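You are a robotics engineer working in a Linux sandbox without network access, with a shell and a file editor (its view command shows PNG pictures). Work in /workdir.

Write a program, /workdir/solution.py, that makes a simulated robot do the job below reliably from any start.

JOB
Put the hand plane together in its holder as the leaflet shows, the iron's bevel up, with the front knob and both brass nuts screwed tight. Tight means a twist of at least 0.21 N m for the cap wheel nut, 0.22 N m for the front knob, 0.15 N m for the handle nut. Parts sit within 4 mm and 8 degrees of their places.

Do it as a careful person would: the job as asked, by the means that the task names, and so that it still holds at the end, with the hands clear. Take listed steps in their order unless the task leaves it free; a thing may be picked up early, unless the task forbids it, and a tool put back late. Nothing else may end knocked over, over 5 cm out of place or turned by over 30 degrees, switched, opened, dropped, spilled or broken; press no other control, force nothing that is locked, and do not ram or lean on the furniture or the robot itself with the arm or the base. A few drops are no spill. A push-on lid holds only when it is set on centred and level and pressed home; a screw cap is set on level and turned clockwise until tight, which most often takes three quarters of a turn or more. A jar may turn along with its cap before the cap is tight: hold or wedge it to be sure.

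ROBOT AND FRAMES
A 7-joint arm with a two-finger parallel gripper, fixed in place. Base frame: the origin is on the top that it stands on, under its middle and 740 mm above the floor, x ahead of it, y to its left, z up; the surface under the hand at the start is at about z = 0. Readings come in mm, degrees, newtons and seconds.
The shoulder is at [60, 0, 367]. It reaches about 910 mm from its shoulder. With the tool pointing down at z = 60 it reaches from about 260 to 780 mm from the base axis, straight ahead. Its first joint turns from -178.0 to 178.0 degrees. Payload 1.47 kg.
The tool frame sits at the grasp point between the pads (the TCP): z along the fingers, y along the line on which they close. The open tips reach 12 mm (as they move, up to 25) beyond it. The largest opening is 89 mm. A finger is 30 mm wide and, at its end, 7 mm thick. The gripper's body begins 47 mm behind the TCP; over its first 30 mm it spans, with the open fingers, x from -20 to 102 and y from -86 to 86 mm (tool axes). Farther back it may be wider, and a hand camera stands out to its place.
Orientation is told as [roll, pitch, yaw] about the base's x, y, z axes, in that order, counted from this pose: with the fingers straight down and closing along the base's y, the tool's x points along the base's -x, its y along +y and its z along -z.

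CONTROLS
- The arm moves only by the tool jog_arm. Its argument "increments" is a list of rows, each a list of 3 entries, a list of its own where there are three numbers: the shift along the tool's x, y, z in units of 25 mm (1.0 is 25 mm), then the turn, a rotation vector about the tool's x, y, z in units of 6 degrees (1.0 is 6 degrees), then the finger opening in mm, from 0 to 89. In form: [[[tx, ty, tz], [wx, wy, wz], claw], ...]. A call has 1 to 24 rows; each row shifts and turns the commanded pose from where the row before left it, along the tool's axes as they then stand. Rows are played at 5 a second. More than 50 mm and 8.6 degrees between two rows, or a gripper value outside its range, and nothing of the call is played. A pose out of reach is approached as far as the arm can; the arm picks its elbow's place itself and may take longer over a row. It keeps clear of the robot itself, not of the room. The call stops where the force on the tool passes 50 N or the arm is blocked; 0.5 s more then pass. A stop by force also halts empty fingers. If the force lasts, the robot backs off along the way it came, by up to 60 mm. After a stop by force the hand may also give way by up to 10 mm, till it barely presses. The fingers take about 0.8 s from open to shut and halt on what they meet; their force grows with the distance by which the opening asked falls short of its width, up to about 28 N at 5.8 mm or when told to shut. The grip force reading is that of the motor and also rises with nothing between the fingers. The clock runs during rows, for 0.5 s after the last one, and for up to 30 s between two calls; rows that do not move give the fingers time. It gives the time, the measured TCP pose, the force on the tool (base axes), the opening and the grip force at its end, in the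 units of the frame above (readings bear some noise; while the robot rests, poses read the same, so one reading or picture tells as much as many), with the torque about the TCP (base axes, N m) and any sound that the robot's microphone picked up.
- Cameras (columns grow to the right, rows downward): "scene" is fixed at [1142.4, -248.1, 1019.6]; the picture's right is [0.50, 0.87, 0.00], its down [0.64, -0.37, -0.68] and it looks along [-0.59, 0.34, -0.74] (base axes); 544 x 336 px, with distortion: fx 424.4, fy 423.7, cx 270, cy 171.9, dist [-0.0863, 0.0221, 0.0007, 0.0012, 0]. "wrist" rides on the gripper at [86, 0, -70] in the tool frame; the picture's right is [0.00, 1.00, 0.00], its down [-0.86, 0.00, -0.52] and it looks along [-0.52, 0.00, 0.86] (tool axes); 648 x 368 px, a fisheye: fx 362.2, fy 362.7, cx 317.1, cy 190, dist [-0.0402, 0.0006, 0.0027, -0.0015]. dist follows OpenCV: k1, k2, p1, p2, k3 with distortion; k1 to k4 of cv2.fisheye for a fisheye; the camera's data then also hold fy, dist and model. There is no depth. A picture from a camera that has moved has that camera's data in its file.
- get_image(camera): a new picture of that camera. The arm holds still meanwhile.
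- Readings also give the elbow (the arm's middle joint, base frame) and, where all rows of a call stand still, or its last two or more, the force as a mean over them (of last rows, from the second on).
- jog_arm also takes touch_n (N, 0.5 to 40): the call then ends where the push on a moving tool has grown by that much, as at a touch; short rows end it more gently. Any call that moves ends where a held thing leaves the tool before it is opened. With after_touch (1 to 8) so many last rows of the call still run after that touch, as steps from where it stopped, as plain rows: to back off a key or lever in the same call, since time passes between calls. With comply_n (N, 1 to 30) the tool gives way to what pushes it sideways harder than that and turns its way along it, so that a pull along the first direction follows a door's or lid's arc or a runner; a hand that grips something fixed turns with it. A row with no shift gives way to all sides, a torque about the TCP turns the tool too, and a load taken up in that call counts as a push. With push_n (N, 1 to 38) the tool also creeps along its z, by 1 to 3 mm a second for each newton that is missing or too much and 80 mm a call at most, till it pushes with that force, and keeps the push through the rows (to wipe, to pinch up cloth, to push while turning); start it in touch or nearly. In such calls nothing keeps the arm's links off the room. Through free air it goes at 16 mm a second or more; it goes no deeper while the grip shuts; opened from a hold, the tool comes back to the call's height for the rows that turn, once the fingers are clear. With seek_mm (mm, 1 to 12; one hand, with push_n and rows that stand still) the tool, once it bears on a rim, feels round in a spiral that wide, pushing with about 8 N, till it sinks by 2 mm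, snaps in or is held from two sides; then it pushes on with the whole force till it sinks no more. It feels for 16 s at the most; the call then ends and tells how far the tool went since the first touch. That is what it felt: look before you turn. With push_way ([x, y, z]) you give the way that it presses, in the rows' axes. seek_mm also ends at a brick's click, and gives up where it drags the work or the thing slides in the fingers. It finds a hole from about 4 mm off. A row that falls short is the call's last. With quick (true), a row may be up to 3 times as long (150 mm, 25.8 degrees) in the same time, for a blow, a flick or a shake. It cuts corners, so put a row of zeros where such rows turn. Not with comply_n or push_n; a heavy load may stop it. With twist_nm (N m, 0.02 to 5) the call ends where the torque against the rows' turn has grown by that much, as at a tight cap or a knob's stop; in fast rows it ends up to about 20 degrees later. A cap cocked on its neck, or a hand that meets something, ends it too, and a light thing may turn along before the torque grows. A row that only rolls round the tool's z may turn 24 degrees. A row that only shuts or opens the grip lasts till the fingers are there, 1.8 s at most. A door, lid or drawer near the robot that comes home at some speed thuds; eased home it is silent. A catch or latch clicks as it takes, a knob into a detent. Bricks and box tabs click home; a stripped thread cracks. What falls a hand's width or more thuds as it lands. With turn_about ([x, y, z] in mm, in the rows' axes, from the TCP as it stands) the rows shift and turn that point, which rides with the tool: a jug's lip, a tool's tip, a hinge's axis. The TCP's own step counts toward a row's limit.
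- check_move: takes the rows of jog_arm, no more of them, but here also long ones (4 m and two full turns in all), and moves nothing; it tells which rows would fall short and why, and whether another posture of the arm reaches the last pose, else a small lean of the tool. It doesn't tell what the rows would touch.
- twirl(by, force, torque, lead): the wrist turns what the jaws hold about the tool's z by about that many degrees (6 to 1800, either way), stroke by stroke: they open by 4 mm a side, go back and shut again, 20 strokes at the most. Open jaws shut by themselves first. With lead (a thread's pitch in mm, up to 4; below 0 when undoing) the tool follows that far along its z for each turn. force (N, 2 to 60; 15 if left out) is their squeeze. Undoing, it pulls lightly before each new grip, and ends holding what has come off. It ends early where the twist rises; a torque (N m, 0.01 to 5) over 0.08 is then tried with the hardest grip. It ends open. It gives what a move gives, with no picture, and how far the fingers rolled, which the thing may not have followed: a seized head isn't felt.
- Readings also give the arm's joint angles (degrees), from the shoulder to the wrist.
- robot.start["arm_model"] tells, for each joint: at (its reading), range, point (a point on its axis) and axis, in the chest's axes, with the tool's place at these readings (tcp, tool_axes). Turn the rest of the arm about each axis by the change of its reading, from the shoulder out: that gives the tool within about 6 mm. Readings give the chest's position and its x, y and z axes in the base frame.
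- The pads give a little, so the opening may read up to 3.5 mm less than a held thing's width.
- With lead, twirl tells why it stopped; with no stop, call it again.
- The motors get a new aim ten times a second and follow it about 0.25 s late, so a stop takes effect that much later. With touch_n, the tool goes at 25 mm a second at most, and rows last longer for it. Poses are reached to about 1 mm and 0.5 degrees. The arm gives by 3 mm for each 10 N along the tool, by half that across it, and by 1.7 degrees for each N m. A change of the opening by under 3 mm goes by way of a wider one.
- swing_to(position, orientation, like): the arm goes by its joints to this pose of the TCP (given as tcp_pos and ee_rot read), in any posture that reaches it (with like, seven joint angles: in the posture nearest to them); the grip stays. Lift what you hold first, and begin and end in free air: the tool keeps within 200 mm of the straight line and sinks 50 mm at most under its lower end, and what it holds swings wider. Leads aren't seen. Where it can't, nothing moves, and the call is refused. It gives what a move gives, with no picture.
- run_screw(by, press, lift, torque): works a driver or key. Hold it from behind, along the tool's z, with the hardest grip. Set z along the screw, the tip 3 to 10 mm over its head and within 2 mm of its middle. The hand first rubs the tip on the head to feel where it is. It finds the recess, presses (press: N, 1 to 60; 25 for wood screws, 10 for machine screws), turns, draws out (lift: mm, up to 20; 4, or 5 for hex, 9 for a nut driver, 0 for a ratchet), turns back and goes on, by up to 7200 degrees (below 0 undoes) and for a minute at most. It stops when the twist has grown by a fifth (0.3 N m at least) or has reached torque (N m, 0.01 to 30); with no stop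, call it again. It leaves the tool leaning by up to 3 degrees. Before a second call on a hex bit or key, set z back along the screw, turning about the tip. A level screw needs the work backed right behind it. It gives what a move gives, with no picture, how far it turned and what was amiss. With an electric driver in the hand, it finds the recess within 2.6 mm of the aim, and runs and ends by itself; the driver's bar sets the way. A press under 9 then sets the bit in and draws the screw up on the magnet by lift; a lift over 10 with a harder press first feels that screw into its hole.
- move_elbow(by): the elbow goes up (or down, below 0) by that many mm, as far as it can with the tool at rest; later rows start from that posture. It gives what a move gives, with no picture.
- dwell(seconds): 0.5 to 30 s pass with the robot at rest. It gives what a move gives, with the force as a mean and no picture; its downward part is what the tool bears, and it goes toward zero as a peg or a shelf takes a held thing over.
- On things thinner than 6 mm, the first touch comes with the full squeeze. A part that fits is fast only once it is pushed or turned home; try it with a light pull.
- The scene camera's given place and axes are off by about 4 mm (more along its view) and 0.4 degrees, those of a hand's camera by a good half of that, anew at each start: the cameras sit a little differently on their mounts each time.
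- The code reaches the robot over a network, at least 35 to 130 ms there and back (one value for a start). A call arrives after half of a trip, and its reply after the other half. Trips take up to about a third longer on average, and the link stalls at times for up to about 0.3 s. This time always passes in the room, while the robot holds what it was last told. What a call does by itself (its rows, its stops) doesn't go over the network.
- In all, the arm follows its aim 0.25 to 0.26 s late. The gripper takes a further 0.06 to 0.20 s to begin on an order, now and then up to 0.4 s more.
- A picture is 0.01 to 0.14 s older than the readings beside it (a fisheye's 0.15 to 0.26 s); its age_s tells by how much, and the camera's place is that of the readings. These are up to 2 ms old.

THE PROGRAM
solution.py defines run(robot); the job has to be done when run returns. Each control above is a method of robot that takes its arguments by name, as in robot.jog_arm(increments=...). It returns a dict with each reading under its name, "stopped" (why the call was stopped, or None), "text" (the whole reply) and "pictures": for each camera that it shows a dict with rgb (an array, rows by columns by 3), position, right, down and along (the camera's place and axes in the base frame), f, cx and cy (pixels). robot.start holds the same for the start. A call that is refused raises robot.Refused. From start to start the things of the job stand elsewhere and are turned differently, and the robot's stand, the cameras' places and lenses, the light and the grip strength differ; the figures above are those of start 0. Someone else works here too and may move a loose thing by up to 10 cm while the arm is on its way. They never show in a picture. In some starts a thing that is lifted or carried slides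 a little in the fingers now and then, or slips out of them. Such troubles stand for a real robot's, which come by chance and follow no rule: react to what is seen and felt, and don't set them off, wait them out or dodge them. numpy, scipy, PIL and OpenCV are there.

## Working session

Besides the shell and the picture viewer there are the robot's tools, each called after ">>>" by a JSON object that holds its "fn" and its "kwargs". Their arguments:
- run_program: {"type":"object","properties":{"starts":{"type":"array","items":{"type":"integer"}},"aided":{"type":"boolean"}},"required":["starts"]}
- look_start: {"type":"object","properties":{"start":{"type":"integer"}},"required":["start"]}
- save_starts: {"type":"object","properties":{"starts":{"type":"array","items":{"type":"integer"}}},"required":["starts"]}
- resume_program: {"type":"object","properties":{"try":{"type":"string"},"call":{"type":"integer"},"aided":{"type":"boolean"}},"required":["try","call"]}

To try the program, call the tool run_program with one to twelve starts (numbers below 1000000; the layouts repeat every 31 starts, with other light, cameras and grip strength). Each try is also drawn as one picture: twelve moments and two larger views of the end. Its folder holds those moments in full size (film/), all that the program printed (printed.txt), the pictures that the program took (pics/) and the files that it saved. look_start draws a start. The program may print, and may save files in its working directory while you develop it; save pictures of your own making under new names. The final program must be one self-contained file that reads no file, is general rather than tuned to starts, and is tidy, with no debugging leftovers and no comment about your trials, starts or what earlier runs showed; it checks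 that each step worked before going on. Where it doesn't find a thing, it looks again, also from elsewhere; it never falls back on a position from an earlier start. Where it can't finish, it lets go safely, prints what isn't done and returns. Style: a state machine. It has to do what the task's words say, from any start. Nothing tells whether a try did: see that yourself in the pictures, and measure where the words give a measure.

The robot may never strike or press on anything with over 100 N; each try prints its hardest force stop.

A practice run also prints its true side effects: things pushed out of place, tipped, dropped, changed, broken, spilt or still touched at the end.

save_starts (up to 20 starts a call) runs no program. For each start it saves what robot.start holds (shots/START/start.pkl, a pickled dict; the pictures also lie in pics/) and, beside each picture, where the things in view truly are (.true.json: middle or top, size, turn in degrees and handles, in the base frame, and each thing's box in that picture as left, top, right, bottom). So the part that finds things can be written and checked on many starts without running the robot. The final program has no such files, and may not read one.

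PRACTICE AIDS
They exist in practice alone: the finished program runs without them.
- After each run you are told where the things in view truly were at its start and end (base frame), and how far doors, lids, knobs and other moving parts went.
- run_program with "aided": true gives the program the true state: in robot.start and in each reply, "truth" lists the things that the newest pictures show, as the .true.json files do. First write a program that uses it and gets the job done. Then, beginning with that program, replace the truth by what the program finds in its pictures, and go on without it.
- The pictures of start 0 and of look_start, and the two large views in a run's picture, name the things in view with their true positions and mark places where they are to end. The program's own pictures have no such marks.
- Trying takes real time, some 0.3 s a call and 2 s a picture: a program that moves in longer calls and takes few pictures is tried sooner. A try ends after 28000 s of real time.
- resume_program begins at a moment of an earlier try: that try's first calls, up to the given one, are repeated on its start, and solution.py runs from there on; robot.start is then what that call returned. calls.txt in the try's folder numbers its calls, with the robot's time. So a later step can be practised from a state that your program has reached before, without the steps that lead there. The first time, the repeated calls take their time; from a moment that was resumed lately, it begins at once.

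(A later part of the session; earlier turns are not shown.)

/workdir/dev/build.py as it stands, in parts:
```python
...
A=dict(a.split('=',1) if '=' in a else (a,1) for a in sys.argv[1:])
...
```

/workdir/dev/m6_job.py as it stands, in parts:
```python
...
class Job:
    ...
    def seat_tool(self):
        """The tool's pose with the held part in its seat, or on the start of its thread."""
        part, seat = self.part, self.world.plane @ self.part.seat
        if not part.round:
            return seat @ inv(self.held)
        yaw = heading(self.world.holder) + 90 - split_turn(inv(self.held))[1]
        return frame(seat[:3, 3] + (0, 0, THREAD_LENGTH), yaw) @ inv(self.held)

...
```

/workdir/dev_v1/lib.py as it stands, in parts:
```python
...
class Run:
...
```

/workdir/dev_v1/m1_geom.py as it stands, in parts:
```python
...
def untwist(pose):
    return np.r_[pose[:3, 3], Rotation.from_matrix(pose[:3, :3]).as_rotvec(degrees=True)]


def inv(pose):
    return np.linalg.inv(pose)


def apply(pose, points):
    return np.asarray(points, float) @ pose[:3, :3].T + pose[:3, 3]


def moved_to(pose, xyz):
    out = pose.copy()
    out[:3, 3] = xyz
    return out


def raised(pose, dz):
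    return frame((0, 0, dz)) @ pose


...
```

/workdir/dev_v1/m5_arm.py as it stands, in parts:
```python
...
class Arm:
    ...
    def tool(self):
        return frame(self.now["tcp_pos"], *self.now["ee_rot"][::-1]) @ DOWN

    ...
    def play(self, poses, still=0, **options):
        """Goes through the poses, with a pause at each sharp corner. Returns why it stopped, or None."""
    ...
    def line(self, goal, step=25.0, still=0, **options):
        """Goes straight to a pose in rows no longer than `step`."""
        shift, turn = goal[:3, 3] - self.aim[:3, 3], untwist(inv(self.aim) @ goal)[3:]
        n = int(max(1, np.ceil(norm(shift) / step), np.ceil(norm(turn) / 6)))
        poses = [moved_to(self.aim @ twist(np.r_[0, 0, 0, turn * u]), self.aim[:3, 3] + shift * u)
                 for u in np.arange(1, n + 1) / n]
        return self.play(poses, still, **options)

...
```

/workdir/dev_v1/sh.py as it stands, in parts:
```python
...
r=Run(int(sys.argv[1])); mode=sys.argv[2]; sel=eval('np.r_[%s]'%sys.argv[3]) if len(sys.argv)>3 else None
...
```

```bash
cd /workdir/dev; cat build.py sh.py lib.py truth.py shape.py fit1.py; nproc; free -g
```

```text
#!/usr/bin/env python3
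"""build.py [stop=STATE] [resume=RUN:CALL] [exp=file] | final"""
import sys,glob,pickle,base64,zlib,re
A=dict(a.split('=',1) if '=' in a else (a,1) for a in sys.argv[1:])
src=''.join(open(f).read() for f in sorted(glob.glob('/workdir/dev/m[1-8]_*.py')))
if 'final' in A:
    src=re.sub(r'(?m)^ *(note|show)\(.*\n','',src)
else:
    src+=open('/workdir/dev/m9_debug.py').read()
    src+='STOP=%r\nVERBOSE=%r\n'%(A.get('stop'),'quiet' not in A)
    src+='FAST=%r\nMAXT=%d\n'%('fast' in A,int(A.get('maxt',99)))
    src+='AT=%d\n'%int(A.get('at',0))
    if 'resume' in A:
        r,c=A['resume'].split(':'); d=pickle.load(open(glob.glob('/workdir/runs/%03d_*/dbg.pkl'%int(r))[0],'rb'))
        src+='RESUME=(%d,%r)\n'%(int(c),base64.b64encode(zlib.compress(d['snaps'][int(c)])).decode())
    else: src+='RESUME=None\n'
    if 'exp' in A: src+=open('/workdir/dev/'+A['exp']).read()
compile(src,'solution.py','exec')
open('/workdir/solution.py','w').write(src); print('built',len(src.splitlines()),'lines')
"""sh.py RUN [s|v] [from to | list] : shows (model overlays) or raw views"""
from lib import *
r=Run(int(sys.argv[1])); mode=sys.argv[2]; sel=eval('np.r_[%s]'%sys.argv[3]) if len(sys.argv)>3 else None
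if mode=='s':
    ims=[label(draw(r.view(i),[(NAMED[n].pieces,NAMED[n].marks,pose,(0,255,0))],crop=480,zoom=2),'%d %s'%(i,st)) for i,n,pose,st in r.shows if sel is None or i in sel]
    grid(ims,'o',4)
else:
    z=float(sys.argv[4]) if len(sys.argv)>4 else 1
    ims=[label(cv2.resize(bright(r.view(i).rgb,.7),None,fx=z,fy=z,interpolation=cv2.INTER_CUBIC),'%d %s'%(i,r.d['views'][i]['state'])) for i in (range(len(r)) if sel is None else sel)]
    grid(ims,'o',max(1,int(3/z)))
import time,sys,pickle,glob
exec(''.join(open('/workdir/dev/'+f).read() for f in ('m1_geom.py','m2_parts.py','m3_vision.py','m4_plan.py')))
from truth import *
from cam import save,sheet,bright
np.set_printoptions(suppress=True,precision=2,linewidth=200)
BODY={12:(500,300,0),13:(530,-35,-45),16:(500,400,0),18:(450,350,0)}
def world_of(s):
    T=things(s); w=World(Chain(start(s%31)))
    if 'plane body' in T: b=T['plane body']; w.holder=w.plane=frame((*b['centre'][:2],0),b['yaw'])
    else: w.holder=w.plane=frame((*BODY[s%31][:2],0),BODY[s%31][2])
    l=T.get('leaflet'); w.leaflet=(frame((*l['centre'][:2],0),l['yaw']) if l else w.holder@frame((0,200,0)))@frame((0,-96.5,0))
    for p in PARTS: t=T[p.name]; w.loose[p]=frame((*t['centre'][:2],14 if p is IRON else 0),t['yaw'])
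    w.rest=raised(w.loose[IRON],-14)
    return w
def draw(view,items,crop=None,zoom=3,g=.7):
    im=bright(view.rgb,g); im=cv2.resize(im,None,fx=zoom,fy=zoom,interpolation=cv2.INTER_CUBIC); allp=[]
    for pieces,marks,pose,col in items:
        p,n,o=outline(view,pieces,marks,pose,view.fingers())
        if len(p)==0: continue
        px=(view.project(apply(pose,p))+.5)*zoom-.5; allp.append(px)
        for q in px: cv2.circle(im,tuple(np.round(q).astype(int)),1,col,-1)
    if crop and allp:
        c=np.vstack(allp); c=((c.min(0)+c.max(0))/2).astype(int); im=np.pad(im,((crop,crop),(crop,crop),(0,0)))[c[1]+crop//2:c[1]+crop//2+crop,c[0]+crop//2:c[0]+crop//2+crop]
    return im
NAMED={p.name:p for p in PARTS}
class Run:
    def __init__(s,n):
        s.dir=glob.glob('/workdir/runs/%03d_*'%n)[0]; s.d=pickle.load(open(s.dir+'/dbg.pkl','rb')); s.start=int(re.search(r'start(\d+)',s.dir).group(1))
        s.mount,s.plane,s.shows=s.d['mount'],s.d['plane'],s.d['shows']
    def view(s,i,mount=None):
        v=s.d['views'][i]; return View(dict(v['picture'],rgb=cv2.imdecode(v['picture']['rgb'],1)),v['tool'],s.mount if mount is None else mount,v['opening'])
    def __len__(s): return len(s.d['views'])
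import re
def label(im,t): cv2.putText(im,t,(4,16),0,.5,(255,255,0),1); return im
def grid(ims,name,n=4): sheet([ims[i:i+n] for i in range(0,len(ims),n)],name)
import json,pickle,numpy as np
def things(s):
    T={}
    for c in ('scene','wrist'):
        for t in json.load(open(f'/workdir/shots/{s%31}/pics/000_{c}.true.json'))['things']: T[t['name']]=t
    return T
def start(s): return pickle.load(open(f'/workdir/shots/{s}/start.pkl','rb'))
"""parametric shape fit: groups = [(views, pose, spread)]"""
from lib import *
from scipy.spatial import cKDTree
def shape_fit(model,p0,sp,groups,reaches=(3,2,2,1.5),on_mat=False):
    p=np.array(p0,float); sp=np.array(sp,float); poses=[g[1] for g in groups]
    for reach in reaches:
        pieces,marks=model(p); rows=[]
        N=len(p)+6*len(groups); H=np.zeros((N,N)); b=np.zeros(N); sh=[]
        for gi,(views,_,spread) in enumerate(groups):
            for v in views:
                hid=v.fingers(); P,n,o=outline(v,pieces,marks,poses[gi],hid,spacing=2)
                if len(P)<8: continue
                px=v.project(apply(poses[gi],P)); steps,st=edge_profiles(v,px,n,o,reach,on_mat)
                pk=(st*np.exp(-.5*(steps/reach)**2)).argmax(1).clip(1,len(steps)-2); a,bb,c=(st[np.arange(len(pk)),pk+d] for d in(-1,0,1))
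                off=steps[pk]+.25*np.clip((c-a)/np.maximum(2*bb-a-c,1e-6),-2,2); w=np.clip(bb/.05,0,1)*(bb>=.95*np.maximum(a,c))
                # express P as affine mix of its nearest vertices
                V=np.vstack(list(pieces)+list(marks)); idx=[];lam=[]
                base=0; segs=[]
                for pc in list(pieces)+list(marks):
                    od=v.hull(apply(poses[gi],pc)); segs+= [(base+i,base+j) for i,j in zip(od,np.roll(od,-1))]; base+=len(pc)
                segs=np.array(segs); A=V[segs[:,0]]; D=V[segs[:,1]]-A
                t=np.clip(np.einsum('psk,sk->ps',P[:,None]-A,D)/np.maximum((D*D).sum(1),1e-9),0,1); dist=norm(P[:,None]-A-t[...,None]*D); k=dist.argmin(1); t=t[np.arange(len(P)),k][:,None]
                J=np.zeros((len(P),N))
                for i in range(len(p)):
                    q=p.copy(); q[i]+=.05; m=model(q); dV=np.vstack(list(m[0])+list(m[1]))-V
                    J[:,i]=((v.project(apply(poses[gi],P+dV[segs[k,0]]*(1-t)+dV[segs[k,1]]*t))-px)*n).sum(1)/.05
                for i in range(6):
                    J[:,len(p)+6*gi+i]=((v.project(apply(poses[gi]@twist(np.eye(6)[i]*.05),P))-px)*n).sum(1)/.05
                W=(w/(1+(off/(reach/2))**2))**2/4; H+=J.T@(W[:,None]*J); b+=J.T@(W*off); sh.append(np.mean((np.abs(off)<1)&(w>.4)))
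        pull=np.r_[1/sp**2,np.concatenate([1/np.maximum(g[2],1e-3)**2 for g in groups])]
        x0=np.r_[p-p0,np.concatenate([untwist(inv(g[1])@q) for g,q in zip(groups,poses)])]
        d=np.linalg.solve(H+np.diag(pull),b-pull*x0); p=p+d[:len(p)]
        poses=[q@twist(d[len(p)+6*i:len(p)+6*i+6]) for i,q in enumerate(poses)]
    print('params',p,'share %.2f'%np.mean(sh)); print('   sd ',np.sqrt(np.diag(np.linalg.inv(H+np.diag(pull))))[:len(p)])
    return p,poses
from shape import *
def groups_for(part,runs,extra=True):
    G=[]
    for n in runs:
        r=Run(n); T=things(r.start)[part.name]; pose=frame((*T['centre'][:2],14 if part is IRON else 0),0 if part.round else T['yaw'])
        src=[r]
        vs=[]
        for i,v in enumerate(r.d['views']):
            if v['state'].startswith(('calib','surv')) or v['state']=='approach '+part.name:
                t=v['truth'].get(part.name)
                if t and norm(np.array(t['centre'])-T['centre'])>1: continue
                V=r.view(i); px=V.project(apply(pose,part.cloud))
                if V.inside(px).mean()>.7 and norm(V.pose[:3,3]-pose[:3,3])<330 and sample(V.fingers(),px).mean()<.2: vs.append(V)
        if vs:
            G.append((vs,pose,np.array([.35,.35,0,0,0,0 if part.round else .35])))
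    return G
def adj(p):
    hx,hr,hz,pz,b0,b1,br,sr=p
    return [lathe([(hr,0),(hr,hz)],hx),lathe([(2,hz),(2,pz)],hx),np.vstack([ring((x,0,9),sr,0) for x in (-21,b0)]),np.vstack([ring((x,0,9),br,0) for x in (b0,b1)])],[ring((hx,0,hz),hr)]
if __name__=='__main__':
    G=groups_for(ADJUSTER,[10,11]); print([len(g[0]) for g in G])
    p,poses=shape_fit(adj,[-27,6.5,11,20.5,15.5,33.5,9,2.5],[2,.5,1,.5,2,2,.2,.5],G)
    print([untwist(inv(g[1])@q) for g,q in zip(G,poses)])
    grid([draw(v,[(*adj(p),q,(0,255,0))],crop=460,zoom=4) for g,q in zip(G,poses) for v in g[0]],'o')
2
               total        used        free      shared  buff/cache   available
Mem:               3           0           3           0           0           3
Swap:              0           0           0
```

```bash
cd /workdir/runs; ls 019_start0 019_start0/pics | head -30; cut -c1-170 019_start0/printed.txt | head -120
```

```text
019_start0:
calls.txt
dbg.pkl
film
film.png
pics
printed.txt
solution.py

019_start0/pics:
000_scene.json
000_scene.png
000_wrist.json
000_wrist.png
002_scene.json
002_scene.png
003_wrist.json
003_wrist.png
007_wrist.json
007_wrist.png
010_wrist.json
010_wrist.png
012_wrist.json
012_wrist.png
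015_wrist.json
015_wrist.png
017_wrist.json
017_wrist.png
021_wrist.json
021_wrist.png
[0 t=0 v0] find_holder depth adjuster
   holder 0.88
   leaflet 0.93 [-100.02  109.22    0.      0.      0.     -0.  ]
[3 t=1 v1] survey depth adjuster
   stock front knob 0.94 mouth lever 0.91 mouth lever 0.91- lever cap 0.89 cap wheel nut 0.89 cap wheel nut 0.88- plane iron 0.88 cap wheel nut 0.87- plane iron 0.86- lev
[10 t=18 v4] calibrate depth adjuster
   calibrated 7 25 [ 0.09 -1.24 -3.18 -0.23  0.13  0.05] [450.13 349.69] -0.05
   studs 0.86 0.05
[29 t=56 v11] approach depth adjuster
   grasp True 0 -14 [23.  0.  5.]
      truth depth adjuster [305.0, 146.0, 10.0] 123.0 0 [0.0, 21.0]
   stock cap wheel nut 0.84 depth adjuster 0.78 mouth lever 0.52-
   located [304.48 145.83] 122.82 0.76
[31 t=61 v12] pick depth adjuster
      truth depth adjuster [305.0, 146.0, 10.0] 123.0 0 [0.0, 21.0]
   located [304.09 145.63] 123.01 0.77
   gripped 18.00 28.10 [-0.2, -0.2, 0.6] [-0.07 -0.48  0.34 -0.3  -0.    0.01]
      truth-held [ 0.5  0.2 -0.2] yaw -0 tilt 0/0
   in hand [-1.5   0.18  0.74 -0.05  1.39 -0.07] 0.83 18.00
   bias [ 1.51 -0.18 -0.7   0.05 -1.39  0.07]
   lifted 18.00 [-0.12, -0.28, -0.35]
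[40 t=72 v14] carry depth adjuster
[42 t=81 v14] insert depth adjuster
      truth-held [-0.2 -0.3 -0.3] yaw 0 tilt 0/0
   in hand [-1.52  0.07  1.3  -0.03  0.79  0.02] 0.78 18.00
    #51 stopped stopped in row 2: the force on the tool changed by
   lowered [ 0.07 -0.05 17.74] [0.0, 0.7, 0.0]
      truth-held [ 1.4  0.4 -0.9] yaw 0 tilt 1/0
   in hand [-0.15  0.01 -0.01 -0.02  0.1   0.04] 0.80 18.00
    #55 stopped stopped in row 3: the force on the tool changed by
   lowered [-0.13 -0.05 17.04] [-0.4, -1.2, -1.1]
      truth-held [ 1.7 -0.6 -1.3] yaw 0 tilt 0/0
   in hand [-0.22 -0.02  0.36 -0.01  0.86  0.04] 0.81 18.00
    #64 stopped stopped in row 2: the force on the tool changed by
   lowered [-0.03  0.05 17.14] [0.2, -0.2, 0.1]
      truth-held [ 1.4  0.3 -1.4] yaw 0 tilt 0/0
   in hand [-0.41 -0.    0.48 -0.01  1.04  0.04] 0.80 18.00
    #73 stopped stopped in row 2: the force on the tool changed by
   lowered [-0.03  0.15 16.94] [-0.4, -0.2, 0.4]
    #74 stopped stopped in row 10: the force on the tool changed b
   lowered [ 0.07 -0.25  0.84] [-0.3, -0.4, 0.1]
      truth-held [ 1.4 -0.6 -1. ] yaw -0 tilt 0/0
   in hand [ 1.83 -0.08 -0.98  0.    0.24  0.06] 0.71 18.00
    #82 stopped stopped in row 11: the force on the tool changed b
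   lowered [ 0.93 -0.02  1.29] [0.7, 1.0, 0.6]
    #83 stopped stopped in row 3: the force on the tool changed by
   lowered [ 0.63 -0.32  1.19] [0.9, 1.0, 0.8]
      truth-held [ 0.1 -0.3  5.6] yaw 0 tilt 11/0
   in hand [-2.35 -0.05  1.42  0.01  2.54  0.02] 0.41 18.00
    #90 stopped stopped in row 6: the force on the tool changed by
   lowered [0.52 0.13 8.52] [0.1, 0.0, -0.5]
    #91 stopped stopped in row 7: the force on the tool changed by
   lowered [-0.28  0.63  1.32] [-2.4, 1.1, 1.5]
    #92 stopped stopped in row 3: the force on the tool changed by
   lowered [-0.18  0.73  1.32] [-2.2, 1.1, 0.4]
      truth-held [ 1.8 -0.3  3.4] yaw 0 tilt 9/0
   in hand [-2.87 -0.08  1.38  0.01  0.44  0.05] 0.37 18.00
    #102 stopped stopped in row 6: the force on the tool changed by
   lowered [ 0.66  0.16 11.44] [-0.4, 0.2, 1.3]
    #103 stopped stopped in row 7: the force on the tool changed by
   lowered [-0.44 -0.14  3.14] [-1.0, -0.8, 1.0]
    #104 stopped stopped in row 3: the force on the tool changed by
   lowered [-0.44 -0.04  3.14] [-0.7, 0.5, 0.0]
      truth-held [5.8 0.5 6.6] yaw -0 tilt 18/0
   in hand [-3.54 -0.15  1.42  0.04  1.65  0.07] 0.24 18.00
    #111 stopped stopped in row 8: the force on the tool changed by
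   lowered [-0.17  0.17  5.59] [0.2, -0.1, 0.4]
    #112 stopped stopped in row 4: the force on the tool changed by
   lowered [-0.37 -0.03  4.59] [0.5, 0.5, -1.3]
    #113 stopped stopped in row 3: the force on the tool changed by
   lowered [0.33 0.27 3.69] [-0.1, -0.2, -0.2]
    #114 stopped stopped in row 3: the force on the tool changed by
   lowered [0.23 0.17 3.59] [-0.3, -0.4, 0.5]
      truth-held [ 9.8 -0.4  7.1] yaw 0 tilt 19/0
   in hand [ 0.04 -0.02 -0.33  0.01 -0.8   0.01] 0.27 18.00
    #121 stopped stopped in row 9: the force on the tool changed by
   lowered [-0.12  0.82  3.79] [0.4, 0.1, -0.3]
    #122 stopped stopped in row 2: the force on the tool changed by
   lowered [-0.12  0.92  3.79] [-0.1, -0.6, 0.9]
      truth-held [9.7 0.2 6.9] yaw 0 tilt 19/0
   in hand [-0.27 -0.02  0.08  0.   -0.23  0.01] 0.29 18.00
    #126 stopped stopped in row 9: the force on the tool changed by
   lowered [ 1.14 -0.43  3.69] [-0.3, 0.3, -0.8]
    #127 stopped stopped in row 3: the force on the tool changed by
   lowered [ 1.34 -0.13  3.69] [-0.8, 0.5, -0.1]
      truth-held [ 9.8 -0.1  7. ] yaw 0 tilt 19/0
   in hand [ 0.85 -0.14 -0.29  0.03 -0.2   0.07] 0.22 18.00
    #131 stopped stopped in row 10: the force on the tool changed b
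   lowered [-1.62 -0.28  3.59] [1.1, 0.5, -0.5]
    #132 stopped stopped in row 3: the force on the tool changed by
   lowered [-1.52 -0.58  3.49] [0.5, -0.1, 0.1]
      truth-held [ 9.3 -0.1  7.2] yaw 0 tilt 19/0
   in hand [-1.16 -0.01  0.88  0.01  0.99  0.03] 0.36 18.00
    #142 stopped stopped in row 9: the force on the tool changed by
   lowered [-0.58 -0.92  4.57] [-1.3, -0.8, 0.6]
    #143 stopped stopped in row 4: the force on the tool changed by
   lowered [-0.78 -1.02  3.77] [-0.6, 0.0, -0.1]
    #144 stopped stopped in row 3: the force on the tool changed by
   lowered [-0.98 -1.02  3.67] [-0.4, 0.0, 0.5]
      truth-held [11.   0.9  6.3] yaw 0 tilt 19/0
   in hand [ 0.87  0.06 -0.66 -0.01 -0.49 -0.02] 0.28 18.00
    #151 stopped stopped in row 9: the force on the tool changed by
   lowered [ 0.51 -0.12  3.51] [0.4, 0.0, 0.5]
    #152 stopped stopped in row 3: the force on the tool changed by
   lowered [ 0.21 -0.32  3.51] [0.2, 0.5, 1.0]
      truth-held [ 9.4 -0.1  7.2] yaw 0 tilt 20/0
   in hand [ 0.46  0.02 -0.74 -0.01 -0.37 -0.01] 0.20 18.00
    #162 stopped stopped in row 9: the force on the tool changed by
   lowered [-1.15  0.44  3.51] [0.1, -0.1, 0.3]
    #163 stopped stopped in row 3: the force on the tool changed by
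   lowered [-0.65  0.24  3.51] [-0.1, -1.0, 1.0]
      truth-held [9.7 0.7 7.2] yaw 0 tilt 20/0
   in hand [-0.13  0.03 -0.   -0.    0.55 -0.02] 0.27 18.00
   TROUBLE it does not go into its seat
depth adjuster: it does not go into its seat
[165 t=214 v29] recover depth adjuster
[168 t=219 v29] put_down depth adjuster
      truth-held [10.4  0.   7. ] yaw 0 tilt 20/0
   in hand [ 0.04 -0.01 -0.23  0.    0.41 -0.01] 0.05 18.00
    #172 stopped stopped in row 5: the force on the tool changed by
```

```bash
cd /workdir/runs; grep -v "stopped" 019_start0/printed.txt | cut -c1-150 | sed -n '88,175p'; head -c 1500 019_start0/calls.txt; echo; sed -n '50,56p' 019_start0/calls.txt | cut -c1-400
```

```text
      truth-held [10.4  0.   7. ] yaw 0 tilt 20/0
   in hand [ 0.04 -0.01 -0.23  0.    0.41 -0.01] 0.05 18.00
   put down [ 0.52 -0.27  3.51  0.12  0.25  0.17]
[174 t=227 v30] approach depth adjuster
   grasp True 0 -14 [23.  0.  5.]
      truth depth adjuster [367.0, 215.0, 10.0] 0.0 0 [0.0, 21.0]
   stock depth adjuster 0.75 cap wheel nut 0.73 mouth lever 0.51- mouth lever 0.51-
   located [367.48 214.92] 0.02 0.64
[176 t=229 v31] pick depth adjuster
      truth depth adjuster [367.0, 215.0, 10.0] 0.0 0 [0.0, 21.0]
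   located [367.21 214.85] -0.43 0.65
   gripped 18.10 27.60 [0.2, -0.3, -0.7] [ 0.07  0.18  0.2  -0.16  0.2  -0.23]
      truth-held [-0.1  0.  -0.3] yaw 0 tilt 0/0
   in hand [-1.01  0.1   0.66 -0.02  1.36 -0.01] 0.75 18.10
   bias [ 1.03 -0.1  -0.64  0.02 -1.36  0.01]
   lifted 18.10 [-0.03, -0.01, -0.27]
[190 t=245 v33] carry depth adjuster
[191 t=248 v33] insert depth adjuster
      truth-held [ 0.1 -0.4 -0.3] yaw 0 tilt 0/0
   in hand [-1.    0.01  1.23 -0.    0.14  0.02] 0.76 18.10
   lowered [-0.26 -0.43  1.88] [0.1, 1.0, -0.3]
   lowered [-0.26 -0.43  1.88] [-1.2, 0.4, 1.0]
      truth-held [ 1.7 -0.2  1.9] yaw 0 tilt 6/0
   in hand [-2.94 -0.01  0.98  0.01  1.03  0.01] 0.39 18.10
   lowered [ 0.69  0.06 14.  ] [-1.1, -0.6, 0.4]
   lowered [ 0.49  0.16 13.1 ] [-0.7, -0.6, -0.6]
   lowered [ 0.59 -0.04 11.6 ] [-0.3, -0.1, -0.4]
   lowered [ 0.69  0.26 11.4 ] [-0.8, -0.1, 1.0]
      truth-held [4.9 0.1 2.3] yaw 0 tilt 8/0
   in hand [-2.05  0.04  1.13  0.    0.78 -0.03] 0.55 18.10
   lowered [ 0.09  0.29 13.43] [0.3, -0.6, 0.9]
   lowered [ 0.29  0.09 10.73] [0.3, 1.2, -0.4]
   lowered [-0.01  0.39  8.23] [-0.2, -0.6, 1.0]
   lowered [-0.41  0.18  7.83] [0.1, 0.2, -0.1]
      truth-held [7.8 0.1 3.9] yaw 0 tilt 14/0
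   in hand [-2.08 -0.07  1.76  0.01  2.88  0.02] 0.26 18.10
   lowered [ 0.59  0.51 10.71] [0.7, -0.4, 0.1]
   lowered [ 0.69  0.41 10.21] [0.4, -0.8, -0.1]
      truth-held [ 8.8 -0.3  2.6] yaw 0 tilt 12/0
   in hand [-1.02 -0.29  0.67  0.05  0.79  0.13] 0.30 18.10
   lowered [-0.18  0.16  9.45] [0.8, -0.6, -0.3]
   lowered [-0.38  0.26  8.25] [-0.2, -1.0, -0.7]
   lowered [-0.58 -0.34  7.45] [-0.4, -0.6, -0.5]
      truth-held [10.4  0.7  5.3] yaw -0 tilt 17/0
   in hand [-3.61  0.04  2.   -0.02  2.06 -0.02] 0.28 18.10
   lowered [ 0.68 -0.2  10.69] [-0.2, -0.4, 0.6]
   lowered [ 0.67  0.3  11.09] [0.3, 0.4, 0.0]
      truth-held [13.9  0.2  2.7] yaw 0 tilt 14/0
   in hand [-1.19  0.38  0.65 -0.07  0.74 -0.18] 0.33 18.10
   lowered [ 0.1   0.12 10.89] [-0.3, -0.1, 0.4]
   lowered [ 0.3   0.32 10.79] [-0.4, -0.3, 0.7]
      truth-held [15.  0.  3.] yaw 0 tilt 13/0
   in hand [-3.77 -0.04  0.97  0.01  2.92 -0.01] 0.37 18.10
   lowered [ 0.11 -0.98 17.42] [0.0, -0.4, 1.3]
      truth-held [18.  -0.2  2.2] yaw 0 tilt 11/0
   in hand [ 0.19 -0.19 -0.98  0.03  0.61  0.1 ] 0.27 18.10
   lowered [-0.37 -0.39  8.63] [-0.3, 0.1, 0.1]
   lowered [-0.37 -0.59  8.33] [-0.3, 0.2, -1.6]
      truth-held [17.  -0.2  4.3] yaw 0 tilt 11/0
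   in hand [-0.5  -0.18  0.45  0.03  0.44  0.09] 0.38 18.10
   lowered [0.28 0.26 7.93] [-0.6, 0.5, 1.4]
   lowered [0.28 0.16 7.93] [-0.4, -1.0, 0.3]
      truth-held [17.8 -0.4  4.9] yaw 0 tilt 11/0
   in hand [-1.69 -0.21  0.94  0.03  0.13  0.1 ] 0.37 18.10
   lowered [ 0.29 -0.05  8.7 ] [0.0, 0.0, 0.8]
   lowered [0.29 0.05 8.7 ] [-0.3, -0.1, -0.3]
      truth-held [18.5  0.4  4. ] yaw -0 tilt 11/0
   in hand [ 0.3   0.06 -0.09 -0.03 -0.05 -0.02] 0.37 18.10
   lowered [-0.65  0.5   8.7 ] [-2.3, -0.6, 0.2]
   lowered [-0.65 -1.1   8.8 ] [-1.4, 0.1, 0.3]
      truth-held [18.8 -0.   4. ] yaw 0 tilt 11/0
   in hand [ 1.84 -0.1  -0.86  0.02 -0.81  0.05] 0.19 18.10
   lowered [-0.23 -0.04  8.76] [-0.6, 0.3, -0.3]
   lowered [-0.23 -0.24  8.76] [-0.8, -0.2, 0.6]
      truth-held [17.8  0.6  4. ] yaw 0 tilt 12/0
   in hand [ 2.66  0.06 -0.98 -0.   -0.59 -0.02] 0.32 18.10
   lowered [0.4  0.37 7.95] [0.1, 0.2, 0.6]
   lowered [0.4  0.37 7.95] [-0.9, -0.3, 0.4]
      truth-held [15.6  0.5  4.9] yaw -1 tilt 12/0
   in hand [ 1.97  0.21 -0.82 -0.03 -0.03 -0.08] 0.31 18.10
   TROUBLE it does not go into its seat
depth adjuster: it does not go into its seat
[311 t=372 v48] recover depth adjuster
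[314 t=377 v48] put_down depth adjuster
      truth-held [13.5  0.2  6.1] yaw 0 tilt 13/0
   in hand [ 0.38 -0.01  0.97  0.   -0.37  0.  ] 0.07 18.10
   put down [-0.9   0.86  3.    0.23  0.08  0.15]
[320 t=385 v49] approach depth adjuster
1 0.8 s jog_arm
2 0.8 s get_image
3 1.0 s get_image
4 7.5 s jog_arm
5 11.3 s jog_arm
6 11.4 s get_image
7 14.0 s jog_arm
8 14.1 s get_image
9 17.5 s jog_arm
10 17.6 s get_image
11 24.2 s jog_arm
12 24.3 s get_image
13 26.1 s jog_arm
14 26.2 s get_image
15 32.0 s jog_arm
16 35.2 s jog_arm
17 35.3 s get_image
18 36.6 s move_elbow
19 38.9 s jog_arm
20 39.0 s get_image
21 39.9 s move_elbow
22 45.5 s jog_arm
23 48.9 s jog_arm
24 49.0 s get_image
25 50.3 s move_elbow
26 54.0 s jog_arm
27 54.1 s get_image
28 56.5 s jog_arm
29 56.6 s get_image
30 60.6 s jog_arm
31 60.7 s get_image
32 63.2 s jog_arm
33 63.3 s get_image
34 65.6 s jog_arm
35 66.6 s jog_arm
36 67.6 s jog_arm
37 69.0 s jog_arm
38 69.1 s get_image
39 70.3 s jog_arm
40 71.9 s jog_arm
41 77.7 s jog_arm
42 80.9 s jog_arm
43 81.0 s get_image
44 82.8 s jog_arm
45 83.8 s jog_arm
46 84.8 s jog_arm
47 85.8 s jog_arm
48 86.8 s jog_arm
49 87.8 s jog_arm
50 88.8 s jog_arm
51 89.8 s jog_arm
52 89.9 s get_image
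53 90.7 s jog_arm
54 91.7 s jog_arm
55 93.0 s jog_arm
56 93.1 s get_image
57 93.9 s jog_arm
58 94.9 s jog_arm
59 95.9 s jog_arm
60 96.9 s jog_arm
61 97.9 s jog_arm
62 98.9 s jog_arm
63 99.8 s jog_arm
64 100.9 s jog_arm
65 101.0 s get_image
66 101.8 s jog_arm
67 102.8 s jog_arm
68 103.8 s jog_arm
69 104.8 s jog_arm
70 105.8 s jog_arm
71 106.8 s jog_arm
72 107.8 s jog_arm
73 108.8 s jog_arm
74 111.5 s jog_arm
75 111.5 s get_image
76 113.2 s jog_arm
77 114.2 s jog_arm
78 115.1 s jog_arm
79 116.1 s jog_arm
80 117.1 s jog_arm
81 118.
50 88.8 s jog_arm
51 89.8 s jog_arm
52 89.9 s get_image
53 90.7 s jog_arm
54 91.7 s jog_arm
55 93.0 s jog_arm
56 93.1 s get_image
```

```bash
cd /workdir/runs; for s in 4 18 23; do echo == $s; grep -v "stopped\|stock" 019_start$s/printed.txt | cut -c1-110 | awk '/insert lever cap/{n++} n<1' | grep -v "truth [a-z]" | head -60; done
```

```text
== 4
[0 t=0 v0] find_holder depth adjuster
   holder 0.90
   leaflet 0.97 [15.61 87.2   0.    0.    0.   -2.  ]
[3 t=1 v1] survey depth adjuster
[11 t=19 v4] calibrate depth adjuster
   calibrated 7 25 [ 1.6  -1.52  0.8  -0.11  0.09  0.19] [450.19 399.81] -0.03
   studs 0.84 0.03
[30 t=60 v11] approach depth adjuster
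   grasp True 0 -14 [23.  0.  5.]
   located [378.94 214.97] 168.39 0.76
[32 t=63 v12] pick depth adjuster
   located [378.57 214.95] 168.27 0.00
   TROUBLE it does not lie where it was seen
depth adjuster: it does not lie where it was seen
[34 t=65 v13] recover depth adjuster
[35 t=66 v13] search depth adjuster
[37 t=70 v14] approach depth adjuster
   grasp True 0 -14 [23.  0.  5.]
   located [289.5 200.2] 168.47 0.82
[39 t=76 v15] pick depth adjuster
   located [289.38 200.18] 168.34 0.68
   gripped 18.10 28.10 [0.2, 0.9, -0.4] [ 0.24  0.15  0.06 -0.21 -0.1  -0.06]
      truth-held [-0.4  0.  -0.3] yaw 1 tilt 1/0
   in hand [-1.77 -0.2   1.37  0.04  1.6   0.08] 0.83 18.10
   bias [ 1.8   0.2  -1.32 -0.04 -1.6  -0.08]
   lifted 18.10 [-0.07, -0.23, -0.34]
[52 t=92 v17] carry depth adjuster
[54 t=99 v17] insert depth adjuster
      truth-held [ 0.4 -0.1  0.3] yaw 0 tilt 1/0
   in hand [-0.64  0.15  0.39 -0.05  0.57 -0.08] 0.84 18.10
   lowered [-0.98  1.01  1.4 ] [0.6, -0.5, 2.0]
   lowered [-1.28  1.11  1.4 ] [0.2, -0.8, 1.0]
      truth-held [0.9 0.2 5.3] yaw -0 tilt 11/0
   in hand [-1.94  0.12  0.46 -0.03  1.24 -0.05] 0.45 18.10
   lowered [-0.99 -0.26  1.06] [-1.0, 0.6, 0.8]
      truth-held [ 2.4 -0.6  4.8] yaw 0 tilt 10/0
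   in hand [-2.49 -0.02  1.46 -0.01  0.99  0.01] 0.41 18.10
   lowered [0.9  0.43 9.77] [0.3, 0.5, -0.9]
   lowered [0.4  0.13 8.77] [0.2, -0.2, -1.0]
   lowered [-0.2   0.23  5.27] [-0.3, 0.6, -1.0]
   lowered [-0.3   0.53  4.67] [0.2, 1.3, -0.7]
      truth-held [ 5.7 -0.3  6. ] yaw 0 tilt 16/0
   in hand [-1.61  0.12  1.33 -0.04  2.61 -0.04] 0.30 18.10
   lowered [ 0.44 -0.24  6.45] [0.2, -1.7, -0.6]
   lowered [-0.06  0.46  6.75] [-0.7, -0.1, -1.4]
      truth-held [ 6.5 -0.5  6.1] yaw 0 tilt 15/0
   in hand [-0.61 -0.18  0.24  0.03  0.25  0.08] 0.28 18.10
   lowered [-0.66 -0.04  4.15] [0.7, -0.2, -0.7]
   lowered [-0.76  0.46  3.15] [0.3, -0.6, 0.2]
   lowered [-0.56  0.56  2.75] [0.5, 0.0, -0.6]
      truth-held [ 7.3 -0.3  7. ] yaw 0 tilt 18/0
   in hand [-1.74  0.37  0.41 -0.07  0.97 -0.17] 0.28 18.10
   lowered [0.76 1.29 4.28] [-0.2, 0.3, 0.6]
   lowered [0.86 1.29 2.68] [-0.7, -0.2, 0.0]
   lowered [0.76 0.09 2.68] [-0.3, -0.6, 0.6]
      truth-held [ 8.7 -0.7  8.1] yaw 0 tilt 19/0
   in hand [ 0.5   0.21 -0.86 -0.05  1.14 -0.1 ] 0.34 18.10
   lowered [-0.87  0.49  0.81] [0.5, 0.1, 0.6]
      truth-held [ 8.1 -0.3 10. ] yaw 1 tilt 19/0
   in hand [-3.05 -0.17  2.06  0.03 -0.7   0.08] 0.25 18.10
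== 18
[0 t=0 v0] find_holder depth adjuster
   holder 0.76
   leaflet 0.94 [ 56.16 101.5    0.     0.     0.    -8.  ]
[4 t=3 v1] survey depth adjuster
[12 t=20 v4] calibrate depth adjuster
   calibrated 7 27 [ 0.62  0.43 -3.37 -0.21 -0.04  0.28] [500.02 349.95] -0.04
   studs 0.76 -0.05
[31 t=61 v11] approach depth adjuster
   grasp True 0 -14 [23.  0.  5.]
   located [467.31  87.56] -105.69 0.69
[33 t=66 v12] pick depth adjuster
   located [467.58  87.54] -105.81 0.61
   gripped 17.90 27.90 [0.1, -0.3, -0.5] [ 0.59  0.01  0.48  0.07 -0.   -0.11]
      truth-held [ 0.4  0.4 -0.3] yaw -0 tilt 0/0
   in hand [-1.22  0.24  0.51 -0.04  1.38 -0.1 ] 0.65 17.90
   bias [ 1.23 -0.24 -0.48  0.04 -1.38  0.1 ]
   lifted 17.90 [-0.04, 0.26, -0.26]
[42 t=76 v14] carry depth adjuster
[43 t=82 v14] insert depth adjuster
      truth-held [-0.7 -0.3 -0.4] yaw 0 tilt 1/0
   in hand [-1.    0.06  0.84 -0.02  0.77 -0.  ] 0.79 17.90
   lowered [ 0.7  -0.25  0.61] [-0.1, 0.0, 0.1]
      truth-held [ 0.   0.2 -0.9] yaw 0 tilt 0/0
   in hand [ 1.22 -0.04 -0.68  0.01 -0.35  0.02] 0.62 17.90
   lowered [-0.36 -0.09 12.33] [-0.2, 0.5, -1.2]
   lowered [-0.36  0.31 11.73] [0.2, 0.0, -0.9]
      truth-held [-0.  -0.2  1.1] yaw -0 tilt 2/0
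   in hand [-1.47 -0.07  1.91  0.01  2.77  0.04] 0.71 17.90
   lowered [-1.42  0.65  0.82] [-0.8, -1.6, 0.7]
      truth-held [ 0.9 -0.5 -0. ] yaw -0 tilt 1/0
   in hand [ 1.49 -0.06 -0.93  0.01 -0.5   0.03] 0.66 17.90
   lowered [ 0.02 -1.1  11.92] [-0.1, -1.0, -0.1]
   lowered [-0.28 -0.9  12.12] [0.3, 0.5, -1.0]
      truth-held [-1.  -0.3  0.6] yaw 0 tilt 2/0
   in hand [-1.38 -0.03  1.46  0.    2.08  0.02] 0.71 17.90
   lowered [0.84 0.57 1.  ] [-0.6, -0.3, 1.2]
      truth-held [ 0.  -0.4 -0.2] yaw -0 tilt 0/0
   in hand [-0.34  0.1   0.31 -0.02  0.5  -0.01] 0.65 17.90
[83 t=125 v20] release depth adjuster
   seated [-0.08  0.43 -0.28  0.03  0.38  0.77] 0.55
[86 t=128 v21] approach plane iron
   grasp True 0 0 [48.   0.  -0.8]
   located [262.7  162.21] -1.44 0.93
[88 t=132 v22] pick plane iron
   located [262.63 162.55] -1.43 0.84
   gripped 51.10 27.50 [-0.3, 0.3, 0.5] [ 0.13  0.95  0.2  -0.    0.1   0.17]
      truth-held [-0.7 -0.6 -0.4] yaw 1 tilt 0/0
   in hand [-0.35 -0.5  -0.69 -0.06 -0.6   0.35] 0.62 51.10
   bias [ 0.36  0.49  0.69  0.06  0.6  -0.35]
   lifted 51.10 [-0.08, -0.16, -1.76]
[98 t=144 v24] carry plane iron
[100 t=149 v24] insert plane iron
      truth-held [-0.  -1.  -1.4] yaw 1 tilt 13/12
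   in hand [-0.02  0.08 -0.94 -0.05 -1.2   0.24] 0.75 51.10
   lowered [-0.08 -0.43  0.65] [0.4, 0.4, -0.9]
      truth-held [-0.4 -0.7  0.1] yaw 0 tilt 12/12
   in hand [ 0.07  0.09 -0.09 -0.03 -0.18  0.02] 0.66 51.10
[105 t=156 v26] release plane iron
   seated [-0.24 -0.2  -0.02 -0.08 -0.17  0.12] 0.86
[108 t=160 v27] approach lever cap
== 23
[0 t=0 v0] find_holder depth adjuster
   holder 0.91
   leaflet 0.92 [-55.46 121.31   0.     0.     0.     2.  ]
[3 t=1 v1] survey depth adjuster
[10 t=11 v4] calibrate depth adjuster
   calibrated 7 26 [ 1.77 -0.49 -1.21 -0.15  0.27 -0.02] [565.84   0.07] -135.09
   studs 0.80 -0.04
[29 t=51 v11] approach depth adjuster
   grasp True 0 -14 [23.  0.  5.]
   located [450.63 241.2 ] -87.02 0.81
[32 t=60 v12] pick depth adjuster
   located [450.2  240.96] -86.96 0.69
   gripped 18.10 28.10 [0.0, 0.4, -0.1] [ 0.32  0.62  0.04  0.24 -0.2  -0.25]
      truth-held [-0.7 -0.1 -0.2] yaw 1 tilt 0/0
   in hand [-2.25 -0.2   1.39  0.05  1.93  0.13] 0.88 18.10
   bias [ 2.29  0.2  -1.31 -0.05 -1.93 -0.13]
   lifted 18.10 [-0.19, 0.24, -0.42]
[46 t=76 v14] carry depth adjuster
[48 t=81 v14] insert depth adjuster
      truth-held [0.1 0.1 0.5] yaw 1 tilt 1/0
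   in hand [-0.61  0.03  0.34  0.02  0.44  0.01] 0.88 18.10
   lowered [-0.75  0.45 12.4 ] [-0.1, 0.6, -1.0]
   lowered [-0.32  0.3  11.  ] [-0.9, 1.4, -1.0]
   lowered [-0.18 -0.12  8.6 ] [0.0, -0.3, -0.4]
   lowered [-0.25  0.38  6.9 ] [0.0, 0.0, 0.4]
   lowered [-0.53  0.52  5.7 ] [-0.3, 0.4, -0.3]
   lowered [-0.68  0.52  5.4 ] [-0.9, -0.5, -0.5]
      truth-held [-0.7 -0.2  3.3] yaw 0 tilt 7/0
   in hand [-1.68  0.14  0.67 -0.03  1.08 -0.04] 0.38 18.10
   lowered [-0.61  0.17  1.23] [0.6, -1.3, 0.9]
   lowered [-0.61  0.03  1.23] [0.0, 0.3, 0.3]
      truth-held [-1.3 -1.4  2.5] yaw 0 tilt 6/0
   in hand [-1.11 -0.12  0.44  0.03 -0.24  0.07] 0.41 18.10
   lowered [-0.01  0.34 11.25] [0.4, 0.3, -0.5]
   lowered [-0.01  0.76 10.15] [0.6, 0.2, 0.4]
   lowered [-0.64 -0.3   1.85] [-0.8, 0.3, -0.4]
   lowered [-0.64 -0.3   1.85] [-0.5, -0.3, 0.9]
      truth-held [-2.3 -1.8  2.8] yaw 0 tilt 8/0
   in hand [-2.    0.03  0.91 -0.    0.16  0.03] 0.41 18.10
   lowered [-0.02  0.88 11.6 ] [0.3, 0.6, -0.5]
   lowered [-0.24  1.09 10.2 ] [0.4, -0.3, 0.1]
   lowered [-0.31  0.73  9.4 ] [-0.3, -0.3, -0.3]
      truth-held [-3.5 -4.1  3.3] yaw 0 tilt 11/0
   in hand [ 1.23  0.1  -0.31 -0.04  1.6  -0.04] 0.49 18.10
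   lowered [-0.48  0.06  9.26] [-0.1, 0.1, -0.4]
   lowered [-2.46  0.9   2.16] [2.3, 1.1, -0.5]
   lowered [-2.32  0.76  2.26] [1.9, 0.7, 0.3]
      truth-held [-2.8 -3.2  4.4] yaw 0 tilt 11/0
   in hand [-0.07 -0.05 -0.33  0.01 -0.83  0.04] 0.38 18.10
   lowered [-0.27  0.27  8.16] [-0.7, 1.2, 0.6]
   lowered [-0.55  0.27  2.86] [1.4, 0.4, 0.0]
   lowered [-0.55  0.55  2.96] [0.0, 0.0, 0.4]
      truth-held [-3.7 -3.   6.7] yaw -0 tilt 18/0
   in hand [-0.87  0.02 -0.62 -0.   -0.86 -0.02] 0.29 18.10
   lowered [0.48 1.2  2.64] [-0.1, 0.0, 0.0]
   lowered [0.05 0.92 2.64] [0.9, -0.7, 0.3]
      truth-held [-4.6 -4.4  7.1] yaw -0 tilt 18/0
   in hand [-0.18 -0.08 -0.01  0.01 -0.12  0.03] 0.35 18.10
   lowered [-0.36 -0.14  2.84] [-0.4, -0.2, -0.4]
   lowered [-0.72  0.07  2.84] [-0.2, 0.9, 1.0]
```

```bash
cd /workdir/dev; python3 - <<'E'
import re
s=open('build.py').read()
s=s.replace("""r,c=A['resume'].split(':'); d=pickle.load(open(glob.glob('/workdir/runs/%03d_*/dbg.pkl'%int(r))[0],'rb'))""",
"""r,c=A['resume'].split(':'); r,st=(r.split('.')+['*'])[:2]; d=pickle.load(open(glob.glob('/workdir/runs/%03d_start%s/dbg.pkl'%(int(r),st))[0],'rb'))""")
open('build.py','w').write(s)
s=open('lib.py').read()
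s=s.replace("""s.dir=glob.glob('/workdir/runs/%03d_*'%n)[0];""","""n,st=(str(n).split('.')+['*'])[:2]; s.dir=glob.glob('/workdir/runs/%03d_start%s'%(int(n),st))[0];""")
open('lib.py','w').write(s)
s=open('sh.py').read()
s=s.replace("Run(int(sys.argv[1]))","Run(sys.argv[1])")
open('sh.py','w').write(s)
E
cat > x2.py <<'E'
def EXPERIMENT(job):
    arm=job.arm; P=job.world.plane
    base=raised(job.seat_tool(),50)
    arm.line(base,still=2)
    def rep(tag,g):
        e=apply(inv(P),arm.tool[:3,3])-apply(inv(P),g[:3,3])
        print(tag,e,np.round(untwist(inv(g)@arm.tool)[3:],2),arm.joints)
    for i in range(24):
        g=raised(base,-0.7*i); arm.line(g); rep('z%d'%i,g)
    b=g
    for i in list(range(10))+list(range(10,-1,-1)):
        g=moved_to(b,b[:3,3]+P[:3,1]*0.25*i); arm.line(g); rep('y%d'%i,g)
    for i in range(3):
        arm.play([],3); rep('rest',g)
    print(arm.now['text'])
E
./build.py resume=19.18:43 exp=x2.py
```

```text
built 1425 lines
```

>>> {"fn": "resume_program", "kwargs": {"try": "019_start18", "call": 43, "aided": true}}

```text
start 18: the program ran to its end; ended at 121 s after 49 calls; force stops 0; side effects: lp adjuster is still touched; picture: runs/020_start18/film.png
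truly, at the start (base frame, mm): depth adjuster middle [467.0, 88.0, 10.0], turned -106.0 degrees; plane iron middle [263.0, 162.0, 16.0], turned -1.0 degrees; lever cap middle [183.0, 390.0, 10.0], turned -28.0 degrees; mouth lever middle [333.0, 232.0, 10.0], turned -115.0 degrees; plane handle middle [448.0, 235.0, 50.0], turned -156.0 degrees; cap wheel nut middle [525.0, 256.0, 14.0], turned -3.0 degrees; front knob middle [611.0, 237.0, 27.0], turned 21.0 degrees; handle nut middle [667.0, 263.0, 8.0], turned 43.0 degrees; iron rest middle [264.0, 162.0, 7.0], turned -1.0 degrees
truly, at the end (base frame, mm): depth adjuster middle [527.0, 349.0, 55.0], turned 0.0 degrees; plane iron middle [263.0, 162.0, 16.0], turned -1.0 degrees; lever cap middle [183.0, 390.0, 10.0], turned -28.0 degrees; mouth lever middle [333.0, 232.0, 10.0], turned -115.0 degrees; plane handle middle [448.0, 235.0, 50.0], turned -156.0 degrees; cap wheel nut middle [525.0, 256.0, 14.0], turned -3.0 degrees; front knob middle [611.0, 237.0, 27.0], turned 21.0 degrees; handle nut middle [667.0, 263.0, 8.0], turned 43.0 degrees; plane body middle [500.0, 350.0, 67.0], turned 0.0 degrees; leaflet middle [571.0, 536.0, 133.0], turned -9.0 degrees
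47.    28.7 -107.2]
y3 [-0.37 -0.87 -0.8 ] [-0.21 -0.1   0.35] [  18.3   43.7   19.7  104.8  -47.    28.7 -107.2]
y4 [-0.37 -1.12 -0.8 ] [-0.21 -0.1   0.35] [  18.3   43.7   19.7  104.8  -47.    28.7 -107.2]
y5 [-0.37 -1.37 -0.8 ] [-0.21 -0.1   0.35] [  18.3   43.7   19.7  104.8  -47.    28.7 -107.2]
y6 [-1.27 -1.12 -1.  ] [-0.21 -0.1   0.35] [  18.4   43.7   19.7  104.9  -47.1   28.6 -107.1]
y7 [-1.07 -1.37 -0.9 ] [-0.21 -0.1   0.35] [  18.4   43.7   19.7  104.9  -47.1   28.6 -107.1]
y8 [-1.07 -1.52 -0.1 ] [-0.21 -0.1   0.35] [  18.4   43.6   19.7  104.9  -47.    28.7 -107.1]
y9 [-0.67 -0.97 -0.2 ] [-0.21 -0.1   0.35] [  18.5   43.7   19.7  104.6  -47.    28.8 -107.2]
y10 [-0.67 -1.32 -0.3 ] [-0.21 -0.1   0.35] [  18.5   43.7   19.7  104.7  -47.    28.8 -107.2]
y9 [-0.67 -1.07 -0.3 ] [-0.21 -0.1   0.35] [  18.5   43.7   19.7  104.7  -47.    28.8 -107.2]
y8 [-0.67 -0.82 -0.3 ] [-0.21 -0.1   0.35] [  18.5   43.7   19.7  104.7  -47.    28.8 -107.2]
y7 [-1.37 -1.47 -0.6 ] [-0.21 -0.1   0.35] [  18.4   43.6   19.7  104.9  -47.1   28.7 -107.1]
y6 [-1.27 -1.12 -0.4 ] [-0.21 -0.1   0.35] [  18.4   43.6   19.7  104.9  -47.1   28.7 -107.1]
y5 [-1.27 -0.87 -0.5 ] [-0.21 -0.1   0.35] [  18.4   43.6   19.7  104.9  -47.1   28.7 -107.1]
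y4 [-1.27 -0.62 -0.5 ] [-0.21 -0.1   0.35] [  18.4   43.6   19.7  104.9  -47.1   28.7 -107.1]
y3 [-1.27 -0.37 -0.5 ] [-0.21 -0.1   0.35] [  18.4   43.6   19.7  104.9  -47.1   28.7 -107.1]
y2 [-1.67 -0.82  0.1 ] [-0.31 -0.1   0.35] [  18.3   43.4   19.7  105.2  -47.1   28.6 -107.1]
y1 [-1.27 -1.87 -1.  ] [-0.21 -0.1   0.35] [  18.2   43.5   19.6  105.2  -47.2   28.5 -107.1]
y0 [-1.27 -1.52 -0.9 ] [-0.21 -0.1   0.35] [  18.2   43.5   19.6  105.2  -47.2   28.5 -107.1]
rest [-1.27 -1.52 -0.9 ] [-0.21 -0.1   0.35] [  18.2   43.5   19.6  105.2  -47.2   28.5 -107.1]
rest [-1.27 -1.52 -0.9 ] [-0.21 -0.1   0.35] [  18.2   43.5   19.6  105.2  -47.2   28.5 -107.1]
rest [-1.27 -1.52 -0.9 ] [-0.21 -0.1   0.35] [  18.2   43.5   19.6  105.2  -47.2   28.5 -107.1]
t: 120.8
tcp_pos: [543.6, 348.4, 73.8]
ee_rot: [0.3, -14.1, -0.4]
contact_force: [0.1, 0.2, -0.4]
mean force: [0.24, 0.12, -0.61]
moment: [0.04, -0.04, 0.01]
gripper_width: 18.1
grip_force: 27.9
joint angles: [18.2, 43.5, 19.6, 105.2, -47.2, 28.5, -107.1]
elbow: [277.6, 91.1, 547.5]
joints allow a turn about the tool's z of: [350.0, -80.0]
chest position: [0.0, -0.1, 367.1]
chest axes: [[1.0, 0.0, 0.0], [0.0, 1.0, 0.0], [0.0, 0.0, 1.0]]
END calls 92 t 120.8 pictures 0 cpu 0
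FITTED 0 troubles 0
```

```bash
cd /workdir; head -30 runs/020_start18/printed.txt | cut -c1-110
```

```text
z0 [-0.97 -1.92  0.2 ] [-0.21 -0.1   0.35] [  17.2   41.3   21.   105.9  -45.6   30.  -108.6]
z1 [-0.57 -2.12 -0.6 ] [-0.21 -0.1   0.35] [  17.3   41.5   20.9  105.8  -45.7   29.9 -108.5]
z2 [-0.47 -2.02  0.4 ] [-0.21 -0.1   0.35] [  17.2   41.5   20.9  105.8  -45.7   29.9 -108.5]
z3 [-1.07 -0.52  0.8 ] [-0.21 -0.1   0.35] [  17.4   41.6   20.9  105.7  -45.7   29.9 -108.4]
z4 [-1.47 -1.72  0.1 ] [-0.21 -0.1   0.35] [  17.4   41.6   20.8  105.9  -45.9   29.7 -108.3]
z5 [-1.07 -0.82 -0.6 ] [-0.21 -0.1   0.35] [  17.6   41.9   20.7  105.6  -46.    29.7 -108.2]
z6 [-1.07 -0.82  0.2 ] [-0.21 -0.1   0.35] [  17.5   41.9   20.7  105.6  -46.    29.7 -108.2]
z7 [-0.87 -1.12 -0.5 ] [-0.21 -0.1   0.35] [  17.6   42.1   20.6  105.6  -46.1   29.6 -108.1]
z8 [-0.87 -1.02  0.4 ] [-0.21 -0.1   0.35] [  17.6   42.1   20.6  105.6  -46.1   29.6 -108.1]
z9 [-0.87 -0.92 -0.2 ] [-0.21 -0.1   0.35] [  17.7   42.2   20.5  105.5  -46.2   29.4 -108. ]
z10 [-0.77 -1.02 -0.8 ] [-0.21 -0.1   0.35] [  17.8   42.4   20.4  105.4  -46.3   29.3 -107.9]
z11 [-0.67 -1.02  0.1 ] [-0.21 -0.1   0.35] [  17.7   42.4   20.4  105.5  -46.3   29.3 -107.9]
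z12 [-0.97 -1.02 -0.7 ] [-0.21 -0.1   0.35] [  17.8   42.6   20.3  105.4  -46.4   29.2 -107.8]
z13 [-0.87 -1.02  0.3 ] [-0.21 -0.1   0.35] [  17.8   42.5   20.3  105.4  -46.4   29.2 -107.8]
z14 [-0.77 -1.02 -0.5 ] [-0.21 -0.1   0.35] [  17.9   42.7   20.2  105.3  -46.5   29.1 -107.7]
z15 [-0.67 -1.12  0.5 ] [-0.21 -0.1   0.35] [  17.9   42.7   20.2  105.3  -46.5   29.1 -107.7]
z16 [-1.07 -0.82 -0.5 ] [-0.21 -0.1   0.35] [  18.    42.9   20.1  105.3  -46.6   29.  -107.6]
z17 [-0.87 -1.12 -0.8 ] [-0.21 -0.1   0.35] [  18.    43.    20.   105.2  -46.7   28.9 -107.5]
z18 [-0.17 -2.41 -1.2 ] [-0.29 -0.1   0.44] [  17.9   43.1   19.9  105.3  -46.9   28.7 -107.5]
z19 [-0.27 -2.31 -0.5 ] [-0.21 -0.1   0.35] [  17.9   43.1   19.9  105.3  -46.8   28.7 -107.5]
z20 [-1.67 -1.82  0.1 ] [-0.21 -0.1   0.35] [  18.1   43.1   19.9  105.4  -46.9   28.7 -107.4]
z21 [-0.57 -1.02 -0.3 ] [-0.21 -0.1   0.35] [  18.2   43.4   19.8  105.1  -47.    28.7 -107.3]
z22 [-0.57 -1.12  0.2 ] [-0.21 -0.1   0.35] [  18.2   43.4   19.8  105.1  -47.    28.7 -107.3]
z23 [-0.87 -0.82 -0.7 ] [-0.21 -0.1   0.35] [  18.3   43.6   19.7  105.   -47.1   28.6 -107.2]
y0 [-0.87 -0.92 -0.6 ] [-0.21 -0.1   0.35] [  18.3   43.6   19.7  105.   -47.1   28.6 -107.2]
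y1 [-0.27 -0.16 -0.7 ] [-0.21 -0.1   0.35] [  18.3   43.7   19.7  104.7  -47.    28.7 -107.2]
y2 [-0.37 -0.62 -0.9 ] [-0.21 -0.1   0.35] [  18.3   43.7   19.7  104.8  -47.    28.7 -107.2]
y3 [-0.37 -0.87 -0.8 ] [-0.21 -0.1   0.35] [  18.3   43.7   19.7  104.8  -47.    28.7 -107.2]
y4 [-0.37 -1.12 -0.8 ] [-0.21 -0.1   0.35] [  18.3   43.7   19.7  104.8  -47.    28.7 -107.2]
y5 [-0.37 -1.37 -0.8 ] [-0.21 -0.1   0.35] [  18.3   43.7   19.7  104.8  -47.    28.7 -107.2]
```

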